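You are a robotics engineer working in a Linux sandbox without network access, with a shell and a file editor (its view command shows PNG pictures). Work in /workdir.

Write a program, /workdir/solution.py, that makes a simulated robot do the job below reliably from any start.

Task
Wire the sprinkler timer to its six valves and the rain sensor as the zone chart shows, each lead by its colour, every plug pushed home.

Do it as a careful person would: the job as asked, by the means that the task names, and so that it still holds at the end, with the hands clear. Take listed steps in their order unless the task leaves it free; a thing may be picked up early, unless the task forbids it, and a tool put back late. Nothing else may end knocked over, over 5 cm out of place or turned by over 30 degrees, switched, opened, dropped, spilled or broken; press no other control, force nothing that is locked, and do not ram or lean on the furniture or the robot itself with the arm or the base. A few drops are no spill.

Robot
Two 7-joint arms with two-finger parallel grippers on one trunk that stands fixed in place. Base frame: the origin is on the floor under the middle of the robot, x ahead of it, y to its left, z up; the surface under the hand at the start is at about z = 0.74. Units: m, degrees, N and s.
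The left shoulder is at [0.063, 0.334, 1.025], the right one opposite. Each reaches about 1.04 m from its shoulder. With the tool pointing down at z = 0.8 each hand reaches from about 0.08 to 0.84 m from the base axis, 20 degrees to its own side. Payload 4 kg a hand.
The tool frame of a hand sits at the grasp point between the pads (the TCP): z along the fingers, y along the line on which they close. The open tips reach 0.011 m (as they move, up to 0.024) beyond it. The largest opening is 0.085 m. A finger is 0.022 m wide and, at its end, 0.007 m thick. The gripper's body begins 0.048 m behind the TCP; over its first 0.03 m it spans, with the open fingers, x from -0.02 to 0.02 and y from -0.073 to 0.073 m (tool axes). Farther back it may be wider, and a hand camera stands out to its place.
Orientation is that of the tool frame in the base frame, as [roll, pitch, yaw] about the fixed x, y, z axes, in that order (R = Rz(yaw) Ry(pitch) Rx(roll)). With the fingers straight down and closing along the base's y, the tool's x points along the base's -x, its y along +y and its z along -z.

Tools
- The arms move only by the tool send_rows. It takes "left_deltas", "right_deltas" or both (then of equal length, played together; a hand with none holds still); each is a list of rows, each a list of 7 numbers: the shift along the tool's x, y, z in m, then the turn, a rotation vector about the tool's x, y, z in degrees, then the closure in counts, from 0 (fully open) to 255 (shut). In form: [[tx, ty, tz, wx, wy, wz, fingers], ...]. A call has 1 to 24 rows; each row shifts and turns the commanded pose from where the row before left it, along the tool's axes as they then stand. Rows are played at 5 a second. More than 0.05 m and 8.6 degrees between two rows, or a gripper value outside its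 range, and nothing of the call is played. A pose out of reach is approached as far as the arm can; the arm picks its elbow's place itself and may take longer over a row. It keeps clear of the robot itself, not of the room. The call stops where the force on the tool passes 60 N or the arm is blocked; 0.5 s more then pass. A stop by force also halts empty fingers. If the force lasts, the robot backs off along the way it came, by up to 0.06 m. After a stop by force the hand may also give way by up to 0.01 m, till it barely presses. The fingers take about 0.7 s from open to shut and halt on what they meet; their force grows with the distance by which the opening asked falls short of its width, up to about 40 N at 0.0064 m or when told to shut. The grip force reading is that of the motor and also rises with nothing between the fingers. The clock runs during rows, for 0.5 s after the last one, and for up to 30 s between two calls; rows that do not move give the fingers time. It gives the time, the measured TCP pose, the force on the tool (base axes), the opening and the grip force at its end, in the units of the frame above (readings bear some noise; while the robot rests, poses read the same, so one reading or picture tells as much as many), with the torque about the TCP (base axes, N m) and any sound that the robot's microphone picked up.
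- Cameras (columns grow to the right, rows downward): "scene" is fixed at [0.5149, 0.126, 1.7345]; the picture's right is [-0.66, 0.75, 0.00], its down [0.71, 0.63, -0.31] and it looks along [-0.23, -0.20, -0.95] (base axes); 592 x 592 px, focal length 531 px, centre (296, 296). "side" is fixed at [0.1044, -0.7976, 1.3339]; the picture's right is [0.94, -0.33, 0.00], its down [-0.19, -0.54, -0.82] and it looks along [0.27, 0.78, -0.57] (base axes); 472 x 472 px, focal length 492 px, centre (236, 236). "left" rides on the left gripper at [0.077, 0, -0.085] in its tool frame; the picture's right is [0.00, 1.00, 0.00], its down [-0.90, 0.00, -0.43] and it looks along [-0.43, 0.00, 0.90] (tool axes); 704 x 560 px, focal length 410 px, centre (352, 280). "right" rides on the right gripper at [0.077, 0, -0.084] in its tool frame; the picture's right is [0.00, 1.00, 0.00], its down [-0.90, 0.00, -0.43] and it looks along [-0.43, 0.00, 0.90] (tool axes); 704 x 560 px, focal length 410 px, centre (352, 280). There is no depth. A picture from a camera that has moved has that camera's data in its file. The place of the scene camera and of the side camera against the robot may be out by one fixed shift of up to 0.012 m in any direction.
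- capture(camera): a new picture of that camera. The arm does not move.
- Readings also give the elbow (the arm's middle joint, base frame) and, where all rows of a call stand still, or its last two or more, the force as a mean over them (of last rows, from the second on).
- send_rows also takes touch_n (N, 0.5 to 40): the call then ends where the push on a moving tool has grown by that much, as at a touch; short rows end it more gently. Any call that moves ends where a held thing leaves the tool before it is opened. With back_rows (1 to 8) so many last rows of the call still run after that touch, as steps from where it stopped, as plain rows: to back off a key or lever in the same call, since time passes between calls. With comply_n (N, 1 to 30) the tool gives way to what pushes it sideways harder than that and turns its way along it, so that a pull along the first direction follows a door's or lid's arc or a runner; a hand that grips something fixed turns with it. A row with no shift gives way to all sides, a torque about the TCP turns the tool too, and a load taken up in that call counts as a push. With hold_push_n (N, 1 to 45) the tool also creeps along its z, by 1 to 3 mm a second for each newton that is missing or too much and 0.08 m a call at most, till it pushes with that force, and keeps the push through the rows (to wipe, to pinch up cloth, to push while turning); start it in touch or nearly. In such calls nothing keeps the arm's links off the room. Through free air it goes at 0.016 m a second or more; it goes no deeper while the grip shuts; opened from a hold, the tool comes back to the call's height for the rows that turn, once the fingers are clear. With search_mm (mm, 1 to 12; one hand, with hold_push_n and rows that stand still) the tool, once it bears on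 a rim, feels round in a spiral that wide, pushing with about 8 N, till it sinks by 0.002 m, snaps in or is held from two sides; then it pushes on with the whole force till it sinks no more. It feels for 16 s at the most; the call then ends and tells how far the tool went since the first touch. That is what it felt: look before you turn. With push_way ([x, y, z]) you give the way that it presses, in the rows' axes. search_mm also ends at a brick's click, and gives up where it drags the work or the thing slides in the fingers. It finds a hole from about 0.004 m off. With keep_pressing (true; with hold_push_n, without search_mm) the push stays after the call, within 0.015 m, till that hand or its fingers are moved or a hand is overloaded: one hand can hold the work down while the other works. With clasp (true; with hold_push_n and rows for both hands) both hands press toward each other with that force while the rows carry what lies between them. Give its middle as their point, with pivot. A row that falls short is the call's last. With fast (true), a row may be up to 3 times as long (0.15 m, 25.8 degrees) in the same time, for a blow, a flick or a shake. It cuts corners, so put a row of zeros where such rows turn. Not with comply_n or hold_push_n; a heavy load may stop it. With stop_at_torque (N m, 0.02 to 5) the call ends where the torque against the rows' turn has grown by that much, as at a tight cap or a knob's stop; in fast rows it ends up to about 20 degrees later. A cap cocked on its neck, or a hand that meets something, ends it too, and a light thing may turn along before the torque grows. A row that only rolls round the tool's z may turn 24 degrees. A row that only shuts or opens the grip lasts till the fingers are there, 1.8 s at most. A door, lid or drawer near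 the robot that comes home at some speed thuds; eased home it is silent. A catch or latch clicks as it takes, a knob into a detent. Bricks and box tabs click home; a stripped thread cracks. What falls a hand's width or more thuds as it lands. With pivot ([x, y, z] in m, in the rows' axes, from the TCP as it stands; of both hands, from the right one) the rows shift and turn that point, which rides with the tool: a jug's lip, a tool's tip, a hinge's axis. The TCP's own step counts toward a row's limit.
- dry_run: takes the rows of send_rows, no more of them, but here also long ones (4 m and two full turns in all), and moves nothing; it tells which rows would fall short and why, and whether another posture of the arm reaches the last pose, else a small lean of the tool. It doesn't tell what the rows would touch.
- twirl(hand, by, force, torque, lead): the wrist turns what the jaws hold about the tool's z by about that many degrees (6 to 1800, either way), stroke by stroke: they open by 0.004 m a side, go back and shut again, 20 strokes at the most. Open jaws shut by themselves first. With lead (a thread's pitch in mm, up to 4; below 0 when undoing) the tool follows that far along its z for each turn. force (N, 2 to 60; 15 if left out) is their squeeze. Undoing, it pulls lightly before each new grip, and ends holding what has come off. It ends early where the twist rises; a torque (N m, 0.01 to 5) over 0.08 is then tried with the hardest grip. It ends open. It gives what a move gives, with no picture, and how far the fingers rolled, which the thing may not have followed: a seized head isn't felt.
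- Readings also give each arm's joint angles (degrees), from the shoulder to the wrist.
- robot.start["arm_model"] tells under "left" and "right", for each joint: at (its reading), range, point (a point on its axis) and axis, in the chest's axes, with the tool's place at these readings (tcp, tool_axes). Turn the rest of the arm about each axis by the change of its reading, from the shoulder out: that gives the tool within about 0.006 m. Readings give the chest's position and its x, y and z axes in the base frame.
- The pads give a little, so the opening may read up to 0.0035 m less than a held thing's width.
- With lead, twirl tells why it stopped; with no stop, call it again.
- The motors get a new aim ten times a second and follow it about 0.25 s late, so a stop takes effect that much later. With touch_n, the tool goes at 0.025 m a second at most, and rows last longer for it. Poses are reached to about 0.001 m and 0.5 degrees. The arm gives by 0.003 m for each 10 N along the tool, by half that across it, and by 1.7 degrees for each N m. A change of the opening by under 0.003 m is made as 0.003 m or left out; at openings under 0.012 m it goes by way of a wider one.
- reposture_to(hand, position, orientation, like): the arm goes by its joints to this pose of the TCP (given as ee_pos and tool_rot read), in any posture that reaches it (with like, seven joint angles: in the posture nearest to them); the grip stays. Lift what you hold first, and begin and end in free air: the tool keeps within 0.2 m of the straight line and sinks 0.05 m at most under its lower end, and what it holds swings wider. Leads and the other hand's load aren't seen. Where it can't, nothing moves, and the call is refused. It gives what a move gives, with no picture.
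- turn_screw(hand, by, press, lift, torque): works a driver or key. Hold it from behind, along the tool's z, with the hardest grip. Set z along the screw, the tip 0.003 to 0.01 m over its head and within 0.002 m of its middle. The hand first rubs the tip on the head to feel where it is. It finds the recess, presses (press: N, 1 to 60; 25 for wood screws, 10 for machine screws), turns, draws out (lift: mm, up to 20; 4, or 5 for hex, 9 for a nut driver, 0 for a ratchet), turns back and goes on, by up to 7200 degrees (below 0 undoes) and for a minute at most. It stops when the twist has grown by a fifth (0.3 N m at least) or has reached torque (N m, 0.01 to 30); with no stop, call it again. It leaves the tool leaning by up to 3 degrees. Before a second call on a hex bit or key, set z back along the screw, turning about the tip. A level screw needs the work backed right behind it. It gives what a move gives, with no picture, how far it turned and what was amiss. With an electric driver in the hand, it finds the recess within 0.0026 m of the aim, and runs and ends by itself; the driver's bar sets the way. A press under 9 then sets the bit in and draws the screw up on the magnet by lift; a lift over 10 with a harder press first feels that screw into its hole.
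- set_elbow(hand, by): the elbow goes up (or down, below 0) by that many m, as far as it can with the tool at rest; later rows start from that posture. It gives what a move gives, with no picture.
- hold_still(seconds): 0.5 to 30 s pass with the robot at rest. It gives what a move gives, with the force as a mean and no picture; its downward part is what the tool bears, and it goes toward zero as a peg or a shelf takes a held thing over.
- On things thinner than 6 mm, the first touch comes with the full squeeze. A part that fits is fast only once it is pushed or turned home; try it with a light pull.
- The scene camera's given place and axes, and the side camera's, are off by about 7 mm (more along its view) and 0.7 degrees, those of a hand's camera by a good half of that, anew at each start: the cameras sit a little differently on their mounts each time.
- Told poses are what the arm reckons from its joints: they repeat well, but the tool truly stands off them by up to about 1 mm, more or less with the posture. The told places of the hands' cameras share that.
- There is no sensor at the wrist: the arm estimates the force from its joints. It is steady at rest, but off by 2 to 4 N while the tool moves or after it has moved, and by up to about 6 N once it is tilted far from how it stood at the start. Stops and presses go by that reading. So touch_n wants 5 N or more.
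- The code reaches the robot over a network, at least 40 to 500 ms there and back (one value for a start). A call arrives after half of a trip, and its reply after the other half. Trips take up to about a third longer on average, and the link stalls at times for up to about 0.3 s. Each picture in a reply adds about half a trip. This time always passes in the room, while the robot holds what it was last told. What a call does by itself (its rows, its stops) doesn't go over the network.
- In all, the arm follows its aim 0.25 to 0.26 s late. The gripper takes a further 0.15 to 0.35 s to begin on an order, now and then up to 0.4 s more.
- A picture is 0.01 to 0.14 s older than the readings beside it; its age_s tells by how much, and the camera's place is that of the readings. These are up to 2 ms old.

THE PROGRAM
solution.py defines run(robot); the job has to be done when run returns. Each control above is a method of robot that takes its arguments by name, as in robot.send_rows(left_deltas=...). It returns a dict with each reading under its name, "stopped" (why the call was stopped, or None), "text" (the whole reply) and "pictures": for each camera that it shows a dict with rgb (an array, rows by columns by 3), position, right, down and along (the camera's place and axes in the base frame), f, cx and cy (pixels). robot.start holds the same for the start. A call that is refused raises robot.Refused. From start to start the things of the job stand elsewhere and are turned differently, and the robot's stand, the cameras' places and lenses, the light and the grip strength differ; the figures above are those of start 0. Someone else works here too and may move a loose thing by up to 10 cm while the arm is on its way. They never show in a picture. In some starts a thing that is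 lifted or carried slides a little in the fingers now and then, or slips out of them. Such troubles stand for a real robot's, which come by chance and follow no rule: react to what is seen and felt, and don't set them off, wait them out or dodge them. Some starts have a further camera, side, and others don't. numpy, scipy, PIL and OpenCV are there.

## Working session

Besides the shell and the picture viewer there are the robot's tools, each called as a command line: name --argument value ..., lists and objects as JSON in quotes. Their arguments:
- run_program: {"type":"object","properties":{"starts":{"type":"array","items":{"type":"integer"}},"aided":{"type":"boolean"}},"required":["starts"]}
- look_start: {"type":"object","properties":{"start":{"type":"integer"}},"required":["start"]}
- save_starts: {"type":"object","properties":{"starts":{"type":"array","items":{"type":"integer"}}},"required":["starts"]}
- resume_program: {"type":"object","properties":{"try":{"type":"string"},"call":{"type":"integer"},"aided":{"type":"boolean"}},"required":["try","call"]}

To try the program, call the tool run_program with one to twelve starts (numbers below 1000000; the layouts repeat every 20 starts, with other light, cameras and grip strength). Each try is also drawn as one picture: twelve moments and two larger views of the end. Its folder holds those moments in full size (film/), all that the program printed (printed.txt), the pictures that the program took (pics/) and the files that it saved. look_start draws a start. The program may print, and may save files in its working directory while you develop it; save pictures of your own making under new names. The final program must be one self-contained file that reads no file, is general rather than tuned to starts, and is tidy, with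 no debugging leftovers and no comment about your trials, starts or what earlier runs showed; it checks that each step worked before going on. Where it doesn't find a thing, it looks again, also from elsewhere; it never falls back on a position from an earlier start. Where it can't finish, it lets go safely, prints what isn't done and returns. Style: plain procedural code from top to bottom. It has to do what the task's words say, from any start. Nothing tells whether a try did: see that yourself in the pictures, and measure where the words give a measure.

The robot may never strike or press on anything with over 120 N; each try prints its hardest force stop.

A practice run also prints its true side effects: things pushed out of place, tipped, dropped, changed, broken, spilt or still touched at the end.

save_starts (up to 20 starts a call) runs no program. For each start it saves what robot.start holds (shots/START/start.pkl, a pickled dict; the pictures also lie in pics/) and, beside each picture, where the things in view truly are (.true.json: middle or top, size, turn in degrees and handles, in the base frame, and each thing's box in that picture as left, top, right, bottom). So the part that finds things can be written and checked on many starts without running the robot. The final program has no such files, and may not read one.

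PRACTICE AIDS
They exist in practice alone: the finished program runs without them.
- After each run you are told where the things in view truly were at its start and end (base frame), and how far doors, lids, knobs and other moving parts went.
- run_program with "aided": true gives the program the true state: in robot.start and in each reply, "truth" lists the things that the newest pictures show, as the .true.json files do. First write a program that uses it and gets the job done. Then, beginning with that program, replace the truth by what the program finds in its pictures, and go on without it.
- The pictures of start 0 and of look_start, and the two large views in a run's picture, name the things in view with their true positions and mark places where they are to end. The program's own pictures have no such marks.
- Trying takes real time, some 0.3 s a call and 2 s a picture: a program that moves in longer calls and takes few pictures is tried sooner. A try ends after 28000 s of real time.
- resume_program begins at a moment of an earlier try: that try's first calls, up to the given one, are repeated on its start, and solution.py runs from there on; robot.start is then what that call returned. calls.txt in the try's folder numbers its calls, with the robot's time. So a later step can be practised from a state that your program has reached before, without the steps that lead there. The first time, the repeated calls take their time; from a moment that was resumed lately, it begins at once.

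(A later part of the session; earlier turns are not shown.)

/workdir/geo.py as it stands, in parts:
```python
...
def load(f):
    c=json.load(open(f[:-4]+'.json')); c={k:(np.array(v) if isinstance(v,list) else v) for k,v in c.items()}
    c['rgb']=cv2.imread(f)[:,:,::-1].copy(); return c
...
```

```bash
cd /workdir; cat src/p2_cam.py src/p3_board.py src/p4_colour.py
```

```text
# ---------------------------------------------------------------- pictures

def as_view(picture, hand):
    axes = np.column_stack([picture["right"], picture["down"], picture["along"]])
    rgb = np.asarray(picture["rgb"], np.float32)
    return {"hand": hand, "rgb": rgb, "light": rgb.max(axis=2),
            "place": np.array(picture["position"], float), "axes": Rotation.from_matrix(axes).as_matrix(),
            "f": picture["f"], "centre": np.array([picture["cx"] - 0.5, picture["cy"] - 0.5])}


def camera_pose(view, mount=None):
    """Place and axes of a view's camera, corrected for the error of its mount."""
    mount = state["mount"][view["hand"]] if mount is None else mount
    return view["place"] + view["axes"] @ mount[:3], view["axes"] @ Rotation.from_rotvec(mount[3:]).as_matrix()


def project(view, points, mount=None):
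    place, axes = camera_pose(view, mount)
    local = (np.asarray(points) - place) @ axes
    return view["centre"] + view["f"] * local[..., :2] / np.maximum(local[..., 2:], 1e-3)


def sight(view, pixel):
    """The camera's place and the direction in which it sees a pixel."""
    place, axes = camera_pose(view)
    return place, unit(axes @ np.append((np.asarray(pixel) - view["centre"]) / view["f"], 1))


def level_grid(middle, half, step):
    """Points of a level square round a middle; the first index runs along x, the second along y."""
    ticks = np.arange(-round(half / step), round(half / step) + 1) * step
    return middle + ticks[:, None, None] * X + ticks[None, :, None] * Y


def sample(view, image, points):
    """An image of this view, read at the places where the points appear."""
    pixels = project(view, points).astype(np.float32)
    return cv2.remap(image, pixels[..., 0], pixels[..., 1], cv2.INTER_LINEAR)


# ---------------------------------------------------------------- the board

def socket_points(board):
    """The seven timer ports, then the seven valve sockets, each row from left to right."""
    x, y, z, yaw = board
    ahead, left = heading(yaw), heading(yaw + 90)
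    steps = np.arange(3, -4, -1)[:, None]
    ports = ahead * ROW_GAP / 2 + steps * PORT_PITCH * left + PORT_HEIGHT * Z
    valves = -ahead * ROW_GAP / 2 + steps * VALVE_PITCH * left + VALVE_HEIGHT * Z
    return np.vstack([ports, valves]) + [x, y, z]


def hole_score(view, grid):
    """How much darker each grid point is than the darkest part of a small ring round it."""
    step = grid[1, 0, 0] - grid[0, 0, 0]
    light = cv2.GaussianBlur(sample(view, view["light"], grid), (0, 0), 0.0008 / step)
    reach = round(0.0055 / step)
    ring = np.zeros((2 * reach + 1,) * 2, np.uint8)
    cv2.circle(ring, (reach, reach), reach, 1)
    around = cv2.erode(light, ring)
    return np.maximum(around - light, 0) / (around + 30)


def find_board(view):
    """The board's rough place [x, y, z, yaw] from the pattern of its holes, or None."""
    place, ray = sight(view, view["centre"])
    middle = place + ray * (TABLE_Z - place[2]) / ray[2]
    maps = []
    for height in (PORT_HEIGHT, VALVE_HEIGHT):
        grid = level_grid(middle + height * Z, 0.36, 0.001)
        score = np.minimum(hole_score(view, grid) / 0.3, 1)
        maps.append(cv2.GaussianBlur(cv2.dilate(score, np.ones((9, 9))), (0, 0), 2)[::2, ::2])
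    best, board = 6.0, None
    for yaw in np.arange(-45, 46):
        shifts = np.round(socket_points([0, 0, 0, yaw])[:, :2] / 0.002).astype(int)
        total = sum(np.roll(maps[i // 7], -shift, axis=(0, 1)) for i, shift in enumerate(shifts))
        i, j = np.unravel_index(total.argmax(), total.shape)
        if total[i, j] > best:
            best, board = total[i, j], np.array([*grid[2 * i, 2 * j, :2], TABLE_Z, yaw])
    return board


def find_hole(view, guess, radius):
    """The pixel at which a socket's hole is seen near the guessed place, or None."""
    grid = level_grid(guess, radius + 0.007, 0.0005)
    score = hole_score(view, grid)
    score[np.linalg.norm(grid - guess, axis=2) > radius] = 0
    if score.max() < 0.25:
        return None
    peak = grid[np.unravel_index(score.argmax(), score.shape)]
    weight = np.maximum(score - score.max() / 2, 0) * (np.linalg.norm(grid - peak, axis=2) < 0.004)
    return project(view, (grid * weight[..., None]).sum(axis=(0, 1)) / weight.sum())


def fit_board(views, board):
    """Fit the board, both camera mounts and the small offset between the arms to the holes seen in the views."""
    def unpack(values):
        mounts = {"left": values[:6], "right": values[6:12]}
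        common, offset = values[12:16] * [1, 1, 1, 100], np.append(values[16:], [0, 0])
        return mounts, {hand: board + common + SIDE[hand] * offset for hand in HANDS}

    def misfit(values):
        mounts, boards = unpack(values)
        points = {hand: socket_points(boards[hand]) for hand in HANDS}
        errors = [project(view, points[view["hand"]][i], mounts[view["hand"]]) - pixel for view, i, pixel in seen]
        return np.concatenate(errors + [values[:12] / 0.008, values[[14, 16, 17]] / 0.0005])

    values = np.zeros(18)
    for radius in (0.013, 0.006, 0.003):
        boards = unpack(values)[1]
        seen = [(view, i, find_hole(view, point, radius))
                for view in views for i, point in enumerate(socket_points(boards[view["hand"]]))]
        seen = [entry for entry in seen if entry[2] is not None]
        if min(sum(view["hand"] == hand for view, _, _ in seen) for hand in HANDS) < 20:
            return False
        values = least_squares(misfit, values, loss="soft_l1", f_scale=0.7, x_scale=0.001).x
        state["mount"], state["board"] = unpack(values)
    return np.median(np.abs(misfit(values))) < 1


def timer_face(view, board, margin, step):
    """The print on the timer's top, seen from straight above, with a margin round it."""
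    ahead = np.arange(-round((0.036 + margin) / step), round((0.036 + margin) / step) + 1) * step
    across = np.arange(-round((0.13 + margin) / step), round((0.13 + margin) / step) + 1) * step
    middle = socket_points(board)[3] + 0.0075 * heading(board[3])
    points = middle + ahead[:, None, None] * heading(board[3]) + across[:, None] * heading(board[3] + 90)
    shade = np.log(sample(view, view["light"], points) + 20)
    detail = cv2.GaussianBlur(shade, (0, 0), 0.001 / step) - cv2.GaussianBlur(shade, (0, 0), 0.004 / step)
    return np.clip(detail, -0.15, 0.15)


def learn_face(views):
    """Keep the timer's print, coarse and fine, as most of the views show it."""
    faces = {step: [timer_face(view, state["board"][view["hand"]], 0, step) for view in views]
             for step in (COARSE, FINE)}
    state["face"] = {step: np.median(faces[step], axis=0) for step in faces}


def follow_board(view):
    """Find the timer's print again in a new view and update the board's place; False if it is not seen."""
    board = state["board"][view["hand"]]
    for reach, step, angles in ((0.15, COARSE, np.arange(-30, 31, 1.5)), (0.004, FINE, np.arange(-1.2, 1.3, 0.2))):
        known = state["face"][step]
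        turned = [board + [0, 0, 0, angle] for angle in angles]
        scores = np.array([cv2.matchTemplate(timer_face(view, guess, reach, step), known, cv2.TM_CCORR)
                           for guess in turned]) / np.sum(known ** 2)
        k, i, j = np.unravel_index(scores.argmax(), scores.shape)
        board = turned[k] + np.append(turn(Z, turned[k][3]) @ [i * step - reach, j * step - reach, 0], 0)
    dbg("FOLLOW", scores.max(), (board - state["board"][view["hand"]]) * [1000, 1000, 1000, 1])
    if scores.max() < 0.35:
        return False
    change = board - state["board"][view["hand"]]
    if np.hypot(*change[:2]) > 0.0022 or abs(change[3]) > 0.7:
        state["board"] = {hand: state["board"][hand] + change for hand in HANDS}
    return True


# ---------------------------------------------------------------- colours and the chart

def chroma(rgb, hand):
    """White-balanced colours as complex numbers: the angle is the hue, the length the saturation."""
    hue, saturation, _ = cv2.split(cv2.cvtColor(np.float32(rgb / state["white"][hand]), cv2.COLOR_RGB2HSV))
    return saturation * np.exp(1j * np.radians(hue))


def read_caps(views):
    """Balance each camera on the timer's white top, then take the colours of the seven valve caps."""
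    ring = np.array([heading(angle) for angle in range(0, 360, 15)])
    tops, caps = {hand: [] for hand in HANDS}, []
    for view in views:
        points = socket_points(state["board"][view["hand"]])[:, None]
        tops[view["hand"]].extend(sample(view, view["rgb"], points[:7] + 0.006 * ring).reshape(-1, 3))
        caps.append(np.median(sample(view, view["rgb"], points[7:] + 0.009 * ring), axis=1))
    state["white"] = {}
    for hand in HANDS:
        top = np.array([rgb for rgb in tops[hand] if rgb.min() > 40])
        top = top[top.max(axis=1) <= max(248, np.percentile(top.max(axis=1), 10))]
        state["white"][hand] = 255 * np.median(top / top.max(axis=1, keepdims=True), axis=0)
    colours = np.concatenate([chroma(cap[None], view["hand"]) for cap, view in zip(caps, views)])
    least_glare = np.take_along_axis(colours, np.argsort(np.abs(colours), axis=0)[len(views) // 2:], axis=0)
    colours = np.median(least_glare.real, axis=0) + 1j * np.median(least_glare.imag, axis=0)
    state["colours"] = np.where(np.abs(colours) < 0.2, 0, colours)


def is_white(valve):
    return state["colours"][valve] == 0


def likeness(view, valve):
    """For each pixel, from 0 to 1: is its colour nearer to this valve's cap than to other caps and the background?"""
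    def distance(samples):
        return np.abs(palette[:, None] - np.ravel(samples)).min(axis=1)

    colours = chroma(cv2.GaussianBlur(view["rgb"], (0, 0), 0.7), view["hand"])
    index = np.int32(np.round(50 + 50 * colours.real) * 101 + np.round(50 + 50 * colours.imag))
    palette = (np.arange(-50, 51)[:, None] + 1j * np.arange(-50, 51)).ravel() / 50
    shades = np.outer(state["colours"], np.linspace(0.65, 1.4, 13))
    own = distance(shades[valve])
    lit = np.clip((view["light"] - 25) / 15, 0, 1)
    common = palette[(np.bincount(index[lit > 0], minlength=len(palette)) > 0.002 * index.size)
                     & (own > (0.2 if is_white(valve) else 0.06))]
    rivals = distance(np.concatenate([np.delete(shades, valve, axis=0).ravel(), common]))
    if is_white(valve):
        lit = np.clip((view["light"] / np.percentile(view["light"], 75) - 0.6) / 0.2, 0, 1)
    return np.float32(np.clip(0.5 + (rivals - own) / 0.1, 0, 1)[index] * lit)


def find_bars(view, valve):
    """Middle and direction, in pixels, of each bar in this valve's colour behind the board."""
    mask = cv2.morphologyEx(np.uint8(likeness(view, valve) > 0.4), cv2.MORPH_OPEN, np.ones((4, 4)))
    board = state["board"][view["hand"]]
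    bars = []
    for outline in cv2.findContours(mask, cv2.RETR_EXTERNAL, cv2.CHAIN_APPROX_NONE)[0]:
        middle, size, angle = cv2.minAreaRect(outline)
        place, ray = sight(view, middle)
        behind = (place + ray * (TABLE_Z - place[2]) / min(ray[2], -0.01) - board[:3]) @ heading(board[3])
        if max(size) > max(40, 3.5 * min(size)) and behind > ROW_GAP:
            bars.append((middle, angle + 90 * (size[1] > size[0])))
    return bars


def read_chart(view):
    """For the ports from left to right, the valve whose colour the chart shows in that row; None if unclear."""
    whites = [valve for valve in range(7) if is_white(valve)]
    options = {valve: find_bars(view, valve) for valve in range(7) if valve not in whites}
    if len(whites) > 1 or not all(options.values()):
        return None
    centre = np.median([np.mean([middle for middle, _ in bars], axis=0) for bars in options.values()], axis=0)
    bars = {valve: min(options[valve], key=lambda bar: np.linalg.norm(bar[0] - centre)) for valve in options}
    angles = np.array([angle for _, angle in bars.values()])
    slant = np.angle(np.exp(2j * np.radians(angles)).sum()) / 2
    down = np.array([-np.sin(slant), np.cos(slant)])
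    down *= -np.sign(down @ (Z @ view["axes"])[:2])
    order = sorted(bars, key=lambda valve: down @ bars[valve][0])
    gaps = np.diff([down @ bars[valve][0] for valve in order])
    gaps = gaps / np.median(gaps)
    wide = np.flatnonzero(gaps > 1.5)
    if np.abs(wrap(2 * (angles - np.degrees(slant)))).max() > 20 or np.abs(gaps - gaps.round().clip(1, 2)).max() > 0.3:
        return None
    if len(wide) > len(whites):
        return None
    white_row = wide[0] + 1 if len(wide) else len(order)
    return order[:white_row] + whites + order[white_row:]
```

```bash
cd /workdir; cat src/p5_plug.py src/p6_grip.py src/dbg.py src/t_inj.py; cat tmp/sumry.sh; cat tmp/common.py tmp/caps.py
```

```text
# ---------------------------------------------------------------- finding plugs

def plug_pattern():
    """Points of a plug's outline as (along the pin, across, weight): inside counts for, outside against."""
    inside = [(a, b) for a in (-10, -6, -2, 2, 6, 10) for b in (-4.5, 0, 4.5)]
    inside += [(a, 0) for a in (-15, -19, -23, -27, -31)]
    outside = [(a, b) for a in (-9, -3, 3, 9) for b in (-11, 11)]
    outside += [(a, b) for a in (-26, -21, -17, 17, 21) for b in (-6.5, 6.5)] + [(28, -2), (28, 2)]
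    return np.array([(a / 1000, b / 1000, 1 / len(inside)) for a, b in inside]
                    + [(a / 1000, b / 1000, -1 / len(outside)) for a, b in outside])


def match_at(view, points):
    return map_coordinates(view["match"], np.moveaxis(project(view, points), -1, 0)[::-1], order=1)


def plug_score(view, centres, pin):
    """For each centre, up to 1, how well a plug there with its pin along this direction fits the view."""
    along, across, weight = plug_pattern().T
    sideways = np.cross(pin, centres - view["place"])
    sideways /= np.linalg.norm(sideways, axis=1, keepdims=True)
    points = centres[:, None] + along[:, None] * pin + across[:, None] * sideways[:, None]
    return match_at(view, points) @ weight


def mark_colour(view, valve, distance):
    """The view with a map of how well each pixel matches a lead's colour, blurred by 1 mm at this distance."""
    return dict(view, match=cv2.GaussianBlur(likeness(view, valve), (0, 0), 0.001 * view["f"] / distance))


def mark_changes(view, before):
    """The view with maps of how much each pixel's brightness, and its tint, differ from an earlier picture."""
    now, then = (np.log(cv2.GaussianBlur(each["rgb"], (0, 0), 1) + 15) for each in (view, before))
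    change = now - then - np.median(now - then, axis=(0, 1))
    maps = (np.abs(change).max(axis=2) - 0.04) / 0.1, (np.ptp(change, axis=2) - 0.08) / 0.15
    return [dict(view, match=cv2.GaussianBlur(np.clip(each, 0, 1), (0, 0), 1.5)) for each in maps]


def box_grid(middle, half, step):
    ticks = [np.arange(-round(reach / step), round(reach / step) + 1) * step for reach in half]
    return middle + np.stack(np.meshgrid(*ticks, indexing="ij"), axis=-1).reshape(-1, 3)


def best_plug(views, centres, pins):
    """Score, centre and pin direction of the candidate that fits all the views best."""
    for view in views:
        centres = centres[match_at(view, centres) > 0.5]
    if not len(centres):
        return 0, None, None
    scores = np.array([np.mean([plug_score(view, centres, pin) for view in views], axis=0) for pin in pins])
    i, j = np.unravel_index(scores.argmax(), scores.shape)
    return scores[i, j], centres[j], pins[i]


def cable_score(view, centre, pin):
    """Up to 1, how well a thin line of the lead's colour runs on from the back of a lying plug."""
    best = 0
    for bend in range(-12, 13):
        ways = np.array([turn(Z, bend * step) @ -pin for step in range(12)])
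        line = centre - 0.022 * pin - 0.003 * Z + np.cumsum(0.004 * ways, axis=0)
        beside = 0.006 * np.cross(Z, ways)
        flanks = np.maximum(match_at(view, line + beside), match_at(view, line - beside))
        best = max(best, np.mean(match_at(view, line) - flanks))
    return best


def clear_of_board(view, points):
    """For each point on the table: does the camera see it past the board and the plugs that stand in it?"""
    board = state["board"][view["hand"]]
    clear = np.ones(len(points), bool)
    for height in (LYING_HEIGHT, PORT_HEIGHT + SEATED_HEIGHT, VALVE_HEIGHT + SEATED_HEIGHT):
        share = (height - LYING_HEIGHT) / (view["place"][2] - board[2] - LYING_HEIGHT)
        local = (points + share * (view["place"] - points) - board[:3]) @ turn(Z, board[3])
        clear &= (np.abs(local[:, 0]) > ROW_GAP / 2 + 0.02) | (np.abs(local[:, 1]) > 3 * VALVE_PITCH + 0.015)
    return clear


def lying_plugs(view, middle, half):
    """The plugs that lie within a level rectangle in this view, best first, as (score, centre, pin direction)."""
    centres = box_grid(middle, (*half, 0), 0.002)
    centres = centres[clear_of_board(view, centres)]
    for step in (X, -X, Y, -Y):
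        centres = centres[match_at(view, centres + 0.003 * step) > 0.5]
    if not len(centres):
        return []
    pins = np.array([heading(angle) for angle in range(0, 360, 10)])
    scores = np.array([plug_score(view, centres, pin) for pin in pins])
    found = []
    while scores.max() > 0.55 and len(found) < 12:
        i, j = np.unravel_index(scores.argmax(), scores.shape)
        near = np.linalg.norm(centres - centres[j], axis=1) < 0.014
        options = []
        for pin in (pins[i], -pins[i]):
            score, centre, pin = best_plug([view], box_grid(centres[j], (0.004, 0.004, 0), 0.001),
                                           [turn(Z, angle) @ pin for angle in range(-12, 13, 3)])
            options.append(((2 * score + cable_score(view, centre, pin)) / 3, centre, pin))
        found.append(max(options, key=lambda option: option[0]))
        scores[:, near] = 0
    return sorted([plug for plug in found if plug[0] > 0.6], key=lambda plug: -plug[0])[:2]


def hanging_plug(view, before, valve, guess, ahead):
    """Where a plug hangs, near the guess and in the upright plane along ahead; None if it is not seen there."""
    centres = guess + box_grid(0, (0.05, 0, 0.03), 0.001) @ frame(Z, ahead).T
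    pins = [unit(lean * ahead - Z) for lean in (-0.15, -0.07, 0, 0.07, 0.15)]
    marks = mark_changes(view, before) + [mark_colour(view, valve, 0.2)]
    score, centre, pin, marked = max(((*best_plug([each], centres, pins), each) for each in marks),
                                     key=lambda fit: fit[0])
    dbg("DANGLE", score, centre, None if centre is None else (centre - guess) @ frame(Z, ahead) * 1000)
    if score < 0.75:
        return None
    near = centres[np.linalg.norm(centres - centre, axis=1) < 0.005]
    return np.average(near, axis=0, weights=np.maximum(plug_score(marked, near, pin) - score + 0.1, 0))


# ---------------------------------------------------------------- grips and meeting places

def pick_grip(centre, pin, approach):
    """The tool pose that holds a plug crosswise by its front half, with the camera on the cable's side."""
    return centre + 0.014 * pin - 0.0185 * approach, frame(approach, -pin)


def catch_grip(centre, pin, approach):
    """The same, but deeper between the fingers and with the camera on the pin's side."""
    return centre + 0.014 * pin - 0.005 * approach, frame(approach, pin)


def rear_grip(centre, pin, camera_side):
    """The tool pose that holds a plug by its rear half, pin first, as for pushing it in."""
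    return centre - 0.021 * pin, frame(pin, camera_side)


def shifted(tool_pose, shift):
    return tool_pose[0] + shift, tool_pose[1]


def backed(tool_pose, distance):
    return shifted(tool_pose, -distance * tool_pose[1][:, 2])


def arm_line(hand, place, axes):
    """Points along an arm from its foot to its hand, or None where the pose is out of comfortable reach."""
    angles = posture(hand, place, axes)
    if angles is None or angles[3] > 135:
        return None
    corners = [*arm_chain(hand, angles)[2][[0, 1, 3, 5]], place - 0.2 * axes[:, 2]]
    return np.concatenate([np.linspace(a, b, 8) for a, b in zip(corners, corners[1:])])


def clearance(poses):
    lines = [arm_line(hand, *poses[hand]) for hand in HANDS]
    if any(line is None for line in lines):
        return 0
    return np.linalg.norm(lines[0][:, None] - lines[1], axis=2).min()


def lying_grip(hand, centre, pin):
    """The least lean with which a hand reaches a lying plug, and the tool pose; the pose is None if there is none."""
    outward = centre - state["start"]["arm_model"][hand]["point"][1]
    for lean in sorted(range(-18, 19, 3), key=abs):
        grip = pick_grip(centre + 0.0003 * abs(lean) * Z, pin, turn(np.cross(Z, outward), lean) @ -Z)
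        if posture(hand, *grip) is not None:
            return abs(lean), grip
    return 90, None


def crosswise(feeder, ahead, pin=-Z):
    """The direction in which the feeding hand points when the other one faces this way."""
    return SIDE[feeder] * unit(np.cross(pin, ahead))


def loop_overlap(point):
    """How far a point lies, seen from above, within the reach of the loops that the wired leads make."""
    sockets = socket_points(state["board"]["left"])
    middles = [(sockets[lead["port"]] + sockets[7 + lead["valve"]]) / 2
               for lead in state["leads"] if len(lead["plugged"]) == 2]
    return max([0] + [LOOP_REACH - np.hypot(*(point - middle)[:2]) for middle in middles])


def side_meeting(feeder, far_plug):
    """Where, beside the board, the first plug changes hands: its place and pin, and the way the taker faces.

    The other plug is to hang clear of the loops, near where it lies, with room for both arms."""
    taker, side = OTHER[feeder], SIDE[feeder]
    spots = box_grid(np.array([0.46, state["board"][feeder][1] + 0.28 * side, 0.895]), (0.15, 0.06, 0), 0.015)
    for spot in sorted(spots, key=lambda spot: np.hypot(*(spot - far_plug)[:2]) + 10 * loop_overlap(spot)):
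        for angle in range(-10, 41, 5):
            ahead = heading(side * angle)
            across = crosswise(feeder, ahead)
            centre, pin = spot + HANG_BEHIND * ahead, turn(np.cross(ahead, Z), 55) @ -Z
            taking, catching = rear_grip(centre, pin, ahead), catch_grip(spot, -Z, across)
            lifting = shifted(taking, HANG_LIFT * Z)
            stages = [(pick_grip(centre, pin, across), taking), (catching, lifting),
                      (shifted(catching, 0.1 * Z), lifting), (backed(catching, 0.11), lifting)]
            if all(clearance({feeder: a, taker: b}) > 0.21 for a, b in stages):
                dbg("MEET", angle, centre, spot - far_plug, loop_overlap(spot))
                return centre, pin, ahead
    return None


def high_meeting(feeder, port):
    """The same for the second plug: above the plugged leads, leaning so that both hands come from above."""
    ahead = heading(-15 * SIDE[feeder])
    across = crosswise(feeder, ahead)
    centre = (port - 0.11 * ahead - 0.04 * across) * [1, 1, 0] + 1.02 * Z
    return centre, turn(np.cross(Z, across), 40) @ -Z, ahead


np.set_printoptions(precision=4, suppress=True, linewidth=200)
class Spy:
    def __init__(self, robot):
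        self.robot, self.start, self.Refused, self.n = robot, robot.start, robot.Refused, 0
    def __getattr__(self, name):
        def call(**kw):
            try:
                r = getattr(self.robot, name)(**kw)
            except self.Refused as e:
                print('   REFUSED', name, str(e)[:200], {k: np.round(v, 2) if k != 'hand' else v for k, v in kw.items() if 'deltas' not in k}); raise
            self.n += 1
            if name == 'capture':
                print(f'  #{self.n} capture', kw['camera'])
                if 'truth' in r and state.get('colour'):
                    ts = [t for t in r['truth'] if t['name'] == state['colour'] + ' plug']
                    rel = [(h[0], np.round((t['centre'] - pose(h)[0]) @ pose(h)[1] * 1000).tolist()) for t in ts for h in HANDS if state['fingers'][h] == SHUT and np.linalg.norm(t['centre'] - pose(h)[0]) < 0.05]
                    print('        T', [(t['centre'], t.get('tilt')) for t in ts], 'INHAND', rel)
                return r
            hs = [kw['hand']] if 'hand' in kw else [h for h in HANDS if h + '_deltas' in kw]
            ex = [l[:140] for l in r['text'].split('\n') if not l.startswith(('left_', 'right_', 'chest', 'time_s')) and 'joints allow' not in l]
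            for h in hs:
                print(f'  #{self.n} {r["time_s"]} {name[:4]} {h[0]}', r[h + '_ee_pos'], [round(v) for v in r[h + '_tool_rot']], 'F', r[h + '_contact_force'], 'w', r[h + '_width'], 'q', [round(v) for v in r[h + '_joint angles']], ex or '')
            return r
        return call

COL=['red','green','yellow','blue','orange','purple','white']
def dbg(*a): print(*[np.round(x,4) if isinstance(x,(float,np.floating)) else x for x in a])


import os
SCEN = {'F1': ('first_handover', 1, 'feeder'), 'F2': ('catch', 2, 'taker'), 'F2b': ('catch', 7, 'taker'),
        'F3': ('plug_port', 2, 'feeder'), 'F4': ('plug_port', 2, 'taker'), 'F5': ('second_handover', 1, 'feeder'),
        'F6': ('plug_valve', 1, 'taker'), 'G1': 'catch', 'G2': 'plug_port', 'G3': 'plug_valve', 'G4': 'first_handover', 'G5': 'second_handover'}
INJ = {'name': None, 'step': None, 'n': 0, 'lead': None, 'left': 0}
class Faulty:
    def __init__(self, robot):
        self.robot, self.start, self.Refused = robot, robot.start, robot.Refused
    def __getattr__(self, name):
        return getattr(self.robot, name)
    def send_rows(self, **kw):
        r = self.robot.send_rows(**kw)
        sc = SCEN.get(INJ['name'])
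        if isinstance(sc, tuple) and INJ['left'] and INJ['step'] == sc[0]:
            INJ['n'] += 1
            if INJ['n'] == sc[1]:
                h = INJ['lead'][sc[2]]; INJ['left'] = 0
                print('INJECT drop', INJ['name'], h)
                self.robot.send_rows(**{h + '_deltas': [[0, 0, 0, 0, 0, 0, 60]] * 8})
                r = self.robot.send_rows(**{h + '_deltas': [[0, 0, 0, 0, 0, 0, 255]]})
        return r
def wrap_step(name):
    f = globals()[name]
    def g(robot, lead):
        INJ['step'], INJ['n'] = name, 0
        return f(robot, lead)
    g.__name__ = name
    globals()[name] = g
for _n in ('pick', 'first_handover', 'catch', 'plug_port', 'second_handover', 'plug_valve'): wrap_step(_n)
def wrap_fail(name, bad):
    f = globals()[name]
    def g(*a):
        if SCEN.get(INJ['name']) == INJ['step'] and INJ['left']:
            INJ['left'] -= 1; print('INJECT fail', INJ['name'], name); return bad
        return f(*a)
    globals()[name] = g
wrap_fail('hanging_plug', None); wrap_fail('insert', False); wrap_fail('hand_over', False)
def run(robot):
    k = 0
    while True:
        try: os.mkdir(f'/workdir/tmp/cnt/{k}'); break
        except FileExistsError: k += 1
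    names = PLAN[k % len(PLAN)]
    print('SCENARIO', k, names)
    robot = Spy(Faulty(robot))
    state.update(start=robot.start, reading=robot.start, fingers={hand: OPEN for hand in HANDS})
    chart = survey(robot, np.array([0.43, 0, 0.8]), 0.31) and find_chart(robot)
    leads = state["leads"] = plan_leads(robot, chart)
    for lead, name in zip([leads[i] for i in (0, 1, 3, 4)], names):
        state["colour"] = COL[lead["valve"]]
        dbg("==== LEAD", state["colour"], name)
        INJ.update(name=name, lead=lead, left=1 if name[0] == 'F' else 2)
        wire(robot, lead)
        dbg('RESULT', name, state['colour'], lead['plugged'])
    for hand in HANDS: park(robot, hand)
    dbg((" " * 100 + "\n") * 40)
_A = ['F1', 'F2', 'F2b', 'F3', 'F4', 'G1', 'G2', 'G4']; _B = ['F5', 'F6', 'G3', 'G5']
PLAN = [[_A[k % 8], _A[(k + 3) % 8] if k % 3 else _B[(k // 3) % 4], _A[(k + 6) % 8] if k % 3 != 1 else _B[(k // 3) % 4], _B[k % 4] if k % 3 == 2 else _A[(k + 1) % 8]] for k in range(12)]
#!/bin/bash
for d in "$@"; do echo "== $d"; grep -E "LEAD|SEAT|RIM|FAILED|DANGLE|REFUSED|stopped|CHART|Trace|Error|Not done|pop|thud" $d/printed.txt | awk '/LEAD/{printf "\n%-7s", $3; next} /^RIM/{printf " rim %.1f", $2; next} /^DANGLE/{printf " dang %.2f", $2; next} /^SEAT/{printf " %s:%.1f", substr($2,1,1), $NF; next} {printf "\n   %s\n", substr($0,1,220)} END{print ""}'; done
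import pickle,time,glob,json,sys,os
for f in sorted(glob.glob('/workdir/src/p[0-9]*.py'))+['/workdir/src/dbg.py']: exec(open(f).read())
def loadv(f):
    c=json.load(open(f[:-4]+'.json')); c['rgb']=cv2.imread(f)[:,:,::-1].copy()
    v=as_view(c,os.path.basename(f)[4:-4]); v['file']=f; return v
def pics(run): return [f for f in sorted(glob.glob(f'/workdir/runs/{run}/pics/*.png')) if '/000_' not in f]
def bgr(v): return v['rgb'][:,:,::-1].astype(np.uint8).copy()
def reset(k=0):
    state['mount']={h:np.zeros(6) for h in HANDS+('scene','side')}
    state['start']=pickle.load(open(f'/workdir/shots/{k%20}/start.pkl','rb'))
def tile(ims,cols,sc=1.0,out='/workdir/tmp/m.png'):
    ims=[cv2.resize(i,None,fx=sc,fy=sc,interpolation=cv2.INTER_AREA if sc<1 else cv2.INTER_CUBIC) for i in ims]
    ims=[np.dstack([i]*3) if i.ndim==2 else i for i in ims]
    H=max(i.shape[0] for i in ims);W=max(i.shape[1] for i in ims)
    M=np.zeros(((len(ims)+cols-1)//cols*H,cols*W,3),np.uint8)
    for k,i in enumerate(ims): M[k//cols*H:k//cols*H+i.shape[0],k%cols*W:k%cols*W+i.shape[1]]=i
    cv2.imwrite(out,M)
exec(open('/workdir/tmp/common.py').read())
import re
def caps(run):
    """captures in order with lead, step, call number, file (matched from the end)"""
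    out=[];lead=step=None
    for l in open(f'/workdir/runs/{run}/printed.txt').read().split('\n'):
        if l.startswith('==== LEAD'): lead=l.split()[2]
        if l.startswith('-- '): step=l.split()[1]
        if re.match(r'  #\d+ capture',l): out.append([lead,step,int(l.split()[0][1:]),l.split()[2]])
    fs=sorted(pics(run),key=lambda f:int(os.path.basename(f).split('_')[0]))
    if len(fs)!=len(out): print('count',run,len(fs),len(out))
    return [o+[f] for o,f in zip(out[::-1],fs[::-1])][::-1]
```

View /workdir/start0/pics/000_scene.png

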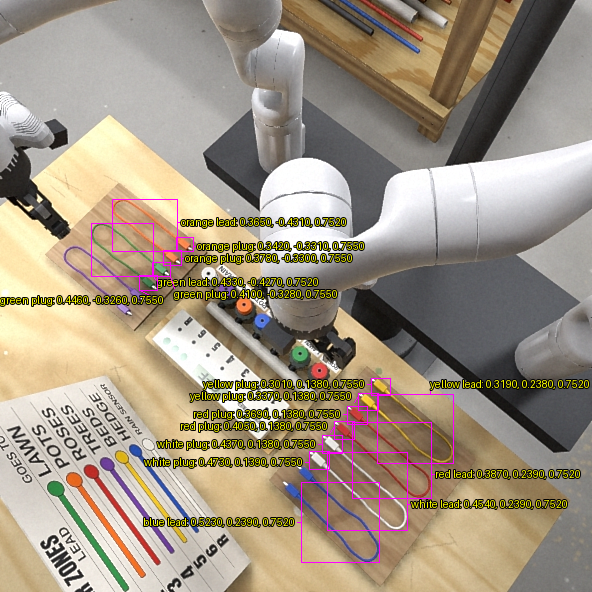

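```bash
cd /workdir; ls runs | tail -40; d=$(ls -d runs/024*|head -1); echo $d; ls $d | head; grep -E "^(PLUGS|MEET|DANGLE|NEAR)" $d/printed.txt | cut -c1-260 | head -30; python -c "
import pickle
s=pickle.load(open('shots/0/start.pkl','rb'))
print(s['arm_model']['left']['range'], s['arm_model']['right']['range'])"
```

```text
022_start105
022_start106
022_start107
022_start108
023_start109
023_start110
023_start111
023_start112
023_start113
023_start114
023_start115
023_start116
023_start117
023_start118
023_start119
023_start120
024_start121
024_start122
024_start123
024_start124
024_start129
024_start131
024_start132
024_start133
024_start136
024_start137
024_start138
024_start139
025_start0
025_start1
025_start10
025_start11
025_start12
025_start14
025_start16
025_start2
025_start4
025_start6
025_start7
025_start8
runs/024_start121
calls.txt
film
film.png
pics
printed.txt
solution.py
PLUGS [(np.float64(0.9596756709572306), array([ 0.4069, -0.3337,  0.7558]), array([0., 1., 0.])), (np.float64(0.9413392096884315), array([ 0.4429, -0.3327,  0.7558]), array([0., 1., 0.]))]
MEET 30 [ 0.497  -0.3697  0.895 ] [ 0.0021 -0.007   0.1392] 0
NEAR (np.float64(0.9766953239168087), array([ 0.4069, -0.3337,  0.7558]), array([0., 1., 0.])) STEREO 0.9854 [ 0. -1. -1.]
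DANGLE 0.9983 [ 0.4434 -0.3364  0.881 ] [-3. -0. -3.]
PLUGS [(np.float64(0.9614968962119552), array([ 0.3739, -0.3347,  0.7558]), array([-0.0523,  0.9986,  0.    ])), (np.float64(0.9182557173976248), array([ 0.3389, -0.3357,  0.7558]), array([0., 1., 0.]))]
MEET 40 [ 0.446  -0.3932  0.895 ] [ 0.0261 -0.02    0.1392] 0
NEAR (np.float64(0.9427238657772087), array([ 0.3379, -0.3357,  0.7558]), array([-0.0523,  0.9986,  0.    ])) STEREO 0.9864 [ 0.  0. -1.]
DANGLE 0.9964 [ 0.399  -0.3512  0.89  ] [-3.  0.  6.]
PLUGS [(np.float64(0.9553333703223198), array([ 0.3069, -0.3377,  0.7558]), array([-0.0523,  0.9986,  0.    ])), (np.float64(0.9436094422888894), array([ 0.2709, -0.3377,  0.7558]), array([-0.0523,  0.9986,  0.    ]))]
MEET 40 [ 0.446  -0.3932  0.895 ] [ 0.1291 -0.017   0.1392] 0
NEAR (np.float64(0.99610264442487), array([ 0.3059, -0.3367,  0.7558]), array([-0.0523,  0.9986,  0.    ])) STEREO 0.9937 [ 0.  0. -1.]
DANGLE 0.9821 [ 0.3906 -0.3441  0.875 ] [-14.   0.  -9.]
PLUGS [(np.float64(0.9506077388655557), array([0.4626, 0.1361, 0.7558]), array([-0.0523, -0.9986,  0.    ])), (np.float64(0.9114820704834012), array([0.4986, 0.1341, 0.7558]), array([-0.0523, -0.9986,  0.    ]))]
MEET -5 [0.5648 0.1389 0.895 ] [0.0064 0.01   0.1392] 0
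NEAR (np.float64(0.9356982189402757), array([0.4616, 0.1361, 0.7558]), array([-0.1045, -0.9945,  0.    ])) STEREO 0.9871 [0. 0. 1.]
DANGLE 0.9986 [0.5038 0.1422 0.885 ] [-1. -0.  1.]
PLUGS [(np.float64(0.9617870537559886), array([0.4296, 0.1381, 0.7558]), array([-0.1045, -0.9945,  0.    ])), (np.float64(0.9613634636349393), array([0.3946, 0.1411, 0.7558]), array([-0.0523, -0.9986,  0.    ]))]
MEET 0 [0.52   0.1741 0.895 ] [0.0304 0.036  0.1392] 0
NEAR (np.float64(0.9181885293413444), array([0.3936, 0.1401, 0.7558]), array([-0.0523, -0.9986,  0.    ])) STEREO 0.9397 [0. 0. 1.]
DANGLE 0.9722 [0.454  0.1721 0.877 ] [-6.  0. -7.]
PLUGS [(np.float64(0.9693956659099481), array([0.3266, 0.1471, 0.7558]), array([-0.0698, -0.9976,  0.    ])), (np.float64(0.968863228415248), array([0.3606, 0.1451, 0.7558]), array([-0.1219, -0.9925,  0.    ]))]
MEET 10 [0.4441 0.2145 0.895 ] [0.0244 0.059  0.1392] 0
NEAR (np.float64(0.9711062086785401), array([0.3266, 0.1481, 0.7558]), array([-0.0523, -0.9986,  0.    ])) STEREO 0.9853 [ 0. -1. -1.]
DANGLE 0.9966 [0.3814 0.2014 0.878 ] [-4.  0. -6.]
PLUGS [(np.float64(0.9617928424790164), array([0.2946, 0.1511, 0.7558]), array([-0.0698, -0.9976,  0.    ])), (np.float64(0.9569759491727243), array([0.2586, 0.1541, 0.7558]), array([-0.1219, -0.9925,  0.    ]))]
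MEET 15 [0.428  0.2346 0.895 ] [0.0754 0.068  0.1392] 0
NEAR (np.float64(0.9787133783831777), array([0.2586, 0.1541, 0.7558]), array([-0.1045, -0.9945,  0.    ])) STEREO 0.9939 [0. 0. 0.]
DANGLE 0.9977 [0.3667 0.2161 0.888 ] [-4.  0.  4.]
[[-175.0, 175.0], [-126.0, 126.0], [-175.0, 175.0], [2.0, 145.0], [-175.0, 175.0], [-117.0, 117.0], [-175.0, 175.0]] [[-175.0, 175.0], [-126.0, 126.0], [-175.0, 175.0], [2.0, 145.0], [-175.0, 175.0], [-117.0, 117.0], [-175.0, 175.0]]
```

```bash
cd /workdir; for d in runs/025_start*; do echo "== $d"; grep -E "^(==== LEAD|-- |FAILED|RESULT|INJECT)" $d/printed.txt | awk '/LEAD/{printf "\n%s %s:", $3,$4; n=0; next} /^-- /{n++; if(n<22) printf " %s", substr($2,1,8); next} /^FAILED/{if(n<22) printf "!"; next} /^INJECT/{printf "*"; next} /^RESULT/{printf "  => %s %s", $4,$5} END{print ""}'; done
```

```text
== runs/025_start0

purple G4: pick first_ha*! first_ha*! pick! pick! pick! pick!  => [] 
green F2b: pick first_ha catch*! pick first_ha catch! pick! pick! pick! pick!  => [] 
blue G3: pick first_ha catch plug_por second_h plug_val*! plug_val*! pick first_ha! first_ha! pick first_ha! pick first_ha!  => ['port'] 
white F1: pick first_ha*! pick! pick! pick! pick! pick!  => [] 
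== runs/025_start1

purple F4: pick first_ha catch plug_por*! second_h catch! catch! pick! pick! pick!  => [] 
green G4: pick first_ha*! first_ha*! pick first_ha pick! pick first_ha catch! catch! pick first_ha!  => [] 
blue F6: pick first_ha catch plug_por second_h plug_val*! pick! pick! pick! pick! pick!  => ['port'] 
white G1: pick first_ha catch*! catch*! pick! pick! pick! pick!  => [] 
== runs/025_start10

purple F2: pick first_ha catch*! pick! pick! pick! pick! pick!  => [] 
green F4: pick! pick first_ha catch plug_por*! second_h catch! catch! pick first_ha catch! pick!  => [] 
blue F5: pick first_ha catch plug_por second_h*! pick first_ha plug_val  => ['port', 'valve']
white F2b: pick first_ha catch*! pick first_ha catch! pick! pick! pick! pick!  => [] 
== runs/025_start11

purple F2: pick first_ha catch*! pick! pick! pick! pick! pick!  => [] 
green G5: pick first_ha catch plug_por second_h*! second_h*! pick! pick! pick! pick!  => ['port'] 
blue G4: pick first_ha*! first_ha*! pick! pick! pick! pick!  => [] 
white F2b: pick! pick first_ha catch*! pick! pick! pick! pick!  => [] 
== runs/025_start12

purple F2b: pick first_ha catch*! pick first_ha catch! pick first_ha catch! pick! pick! pick!  => [] 
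green G1: pick first_ha catch*! catch*! pick first_ha catch! pick first_ha catch! pick! pick!  => [] 
blue G5: pick first_ha catch plug_por second_h*! second_h*! pick! pick! pick pick pick pick pick pick pick pick pick pick pick pick pick  => ['port'] 
white F3: pick first_ha catch plug_por*! catch plug_por second_h plug_val  => ['port', 'valve']
== runs/025_start14

purple F1: pick first_ha*! pick! pick! pick! pick! pick!  => [] 
green F3: pick first_ha catch plug_por*! catch plug_por second_h plug_val  => ['port', 'valve']
blue G2: pick first_ha catch plug_por*! plug_por*! pick first_ha catch plug_por pick! pick! pick! pick!  => ['port'] 
white F5: pick first_ha catch plug_por second_h*! pick! pick! pick! pick! pick!  => ['port'] 
== runs/025_start16

purple F3: pick first_ha catch plug_por*! catch plug_por second_h plug_val  => ['port', 'valve']
green G2: pick first_ha catch plug_por*! plug_por*! pick! pick! pick pick pick pick pick pick pick pick pick pick pick pick pick pick
== runs/025_start2

purple G2: pick first_ha catch plug_por*! plug_por*! pick! pick first_ha catch! catch! pick!  => [] 
green G3: pick first_ha catch plug_por second_h plug_val*! plug_val*! pick! pick! pick! pick!  => ['port'] 
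blue F4: pick first_ha catch plug_por*! second_h catch! catch! pick first_ha catch! pick! pick first_ha catch!  => [] 
white G4: pick first_ha*! first_ha*! pick first_ha pick first_ha pick! pick first_ha catch! catch! pick first_ha catch!  => [] 
== runs/025_start4

purple G1: pick first_ha catch*! catch*! pick first_ha catch! pick first_ha catch! pick first_ha catch! pick!  => [] 
green F1: pick first_ha*! pick first_ha catch plug_por second_h plug_val  => ['port', 'valve']
blue F3: pick first_ha catch plug_por*! catch plug_por second_h plug_val  => ['port', 'valve']
white F6: pick first_ha catch plug_por second_h plug_val*! pick! pick! pick! pick! pick!  => ['port'] 
== runs/025_start6

purple F2b: pick first_ha catch*! pick! pick! pick! pick! pick pick pick pick pick pick pick pick pick pick pick pick pick pick  => [] 
green G1: pick first_ha catch*! catch*! pick! pick! pick! pick!  => [] 
blue F1: pick first_ha*! pick! pick! pick! pick pick pick pick pick pick pick pick pick pick pick pick pick pick pick pick
== runs/025_start7

purple F1: pick first_ha*! pick first_ha catch plug_por second_h plug_val  => ['port', 'valve']
green F5: pick first_ha catch plug_por second_h*! pick first_ha! pick! pick! pick! pick!  => ['port'] 
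blue G2: pick! pick first_ha catch plug_por*! plug_por*! pick! pick! pick!  => [] 
white F2: pick! pick! pick! pick! pick! pick!  => [] 
== runs/025_start8

purple F3: pick first_ha catch plug_por*! catch plug_por second_h plug_val  => ['port', 'valve']
green F6: pick first_ha catch plug_por second_h plug_val*! pick first_ha! first_ha! pick first_ha! pick! pick first_ha!  => ['port'] 
blue F2: pick first_ha catch*! pick first_ha catch! pick! pick! pick! pick!  => [] 
white F4: pick! pick! pick! pick! pick! pick!  => [] 
```

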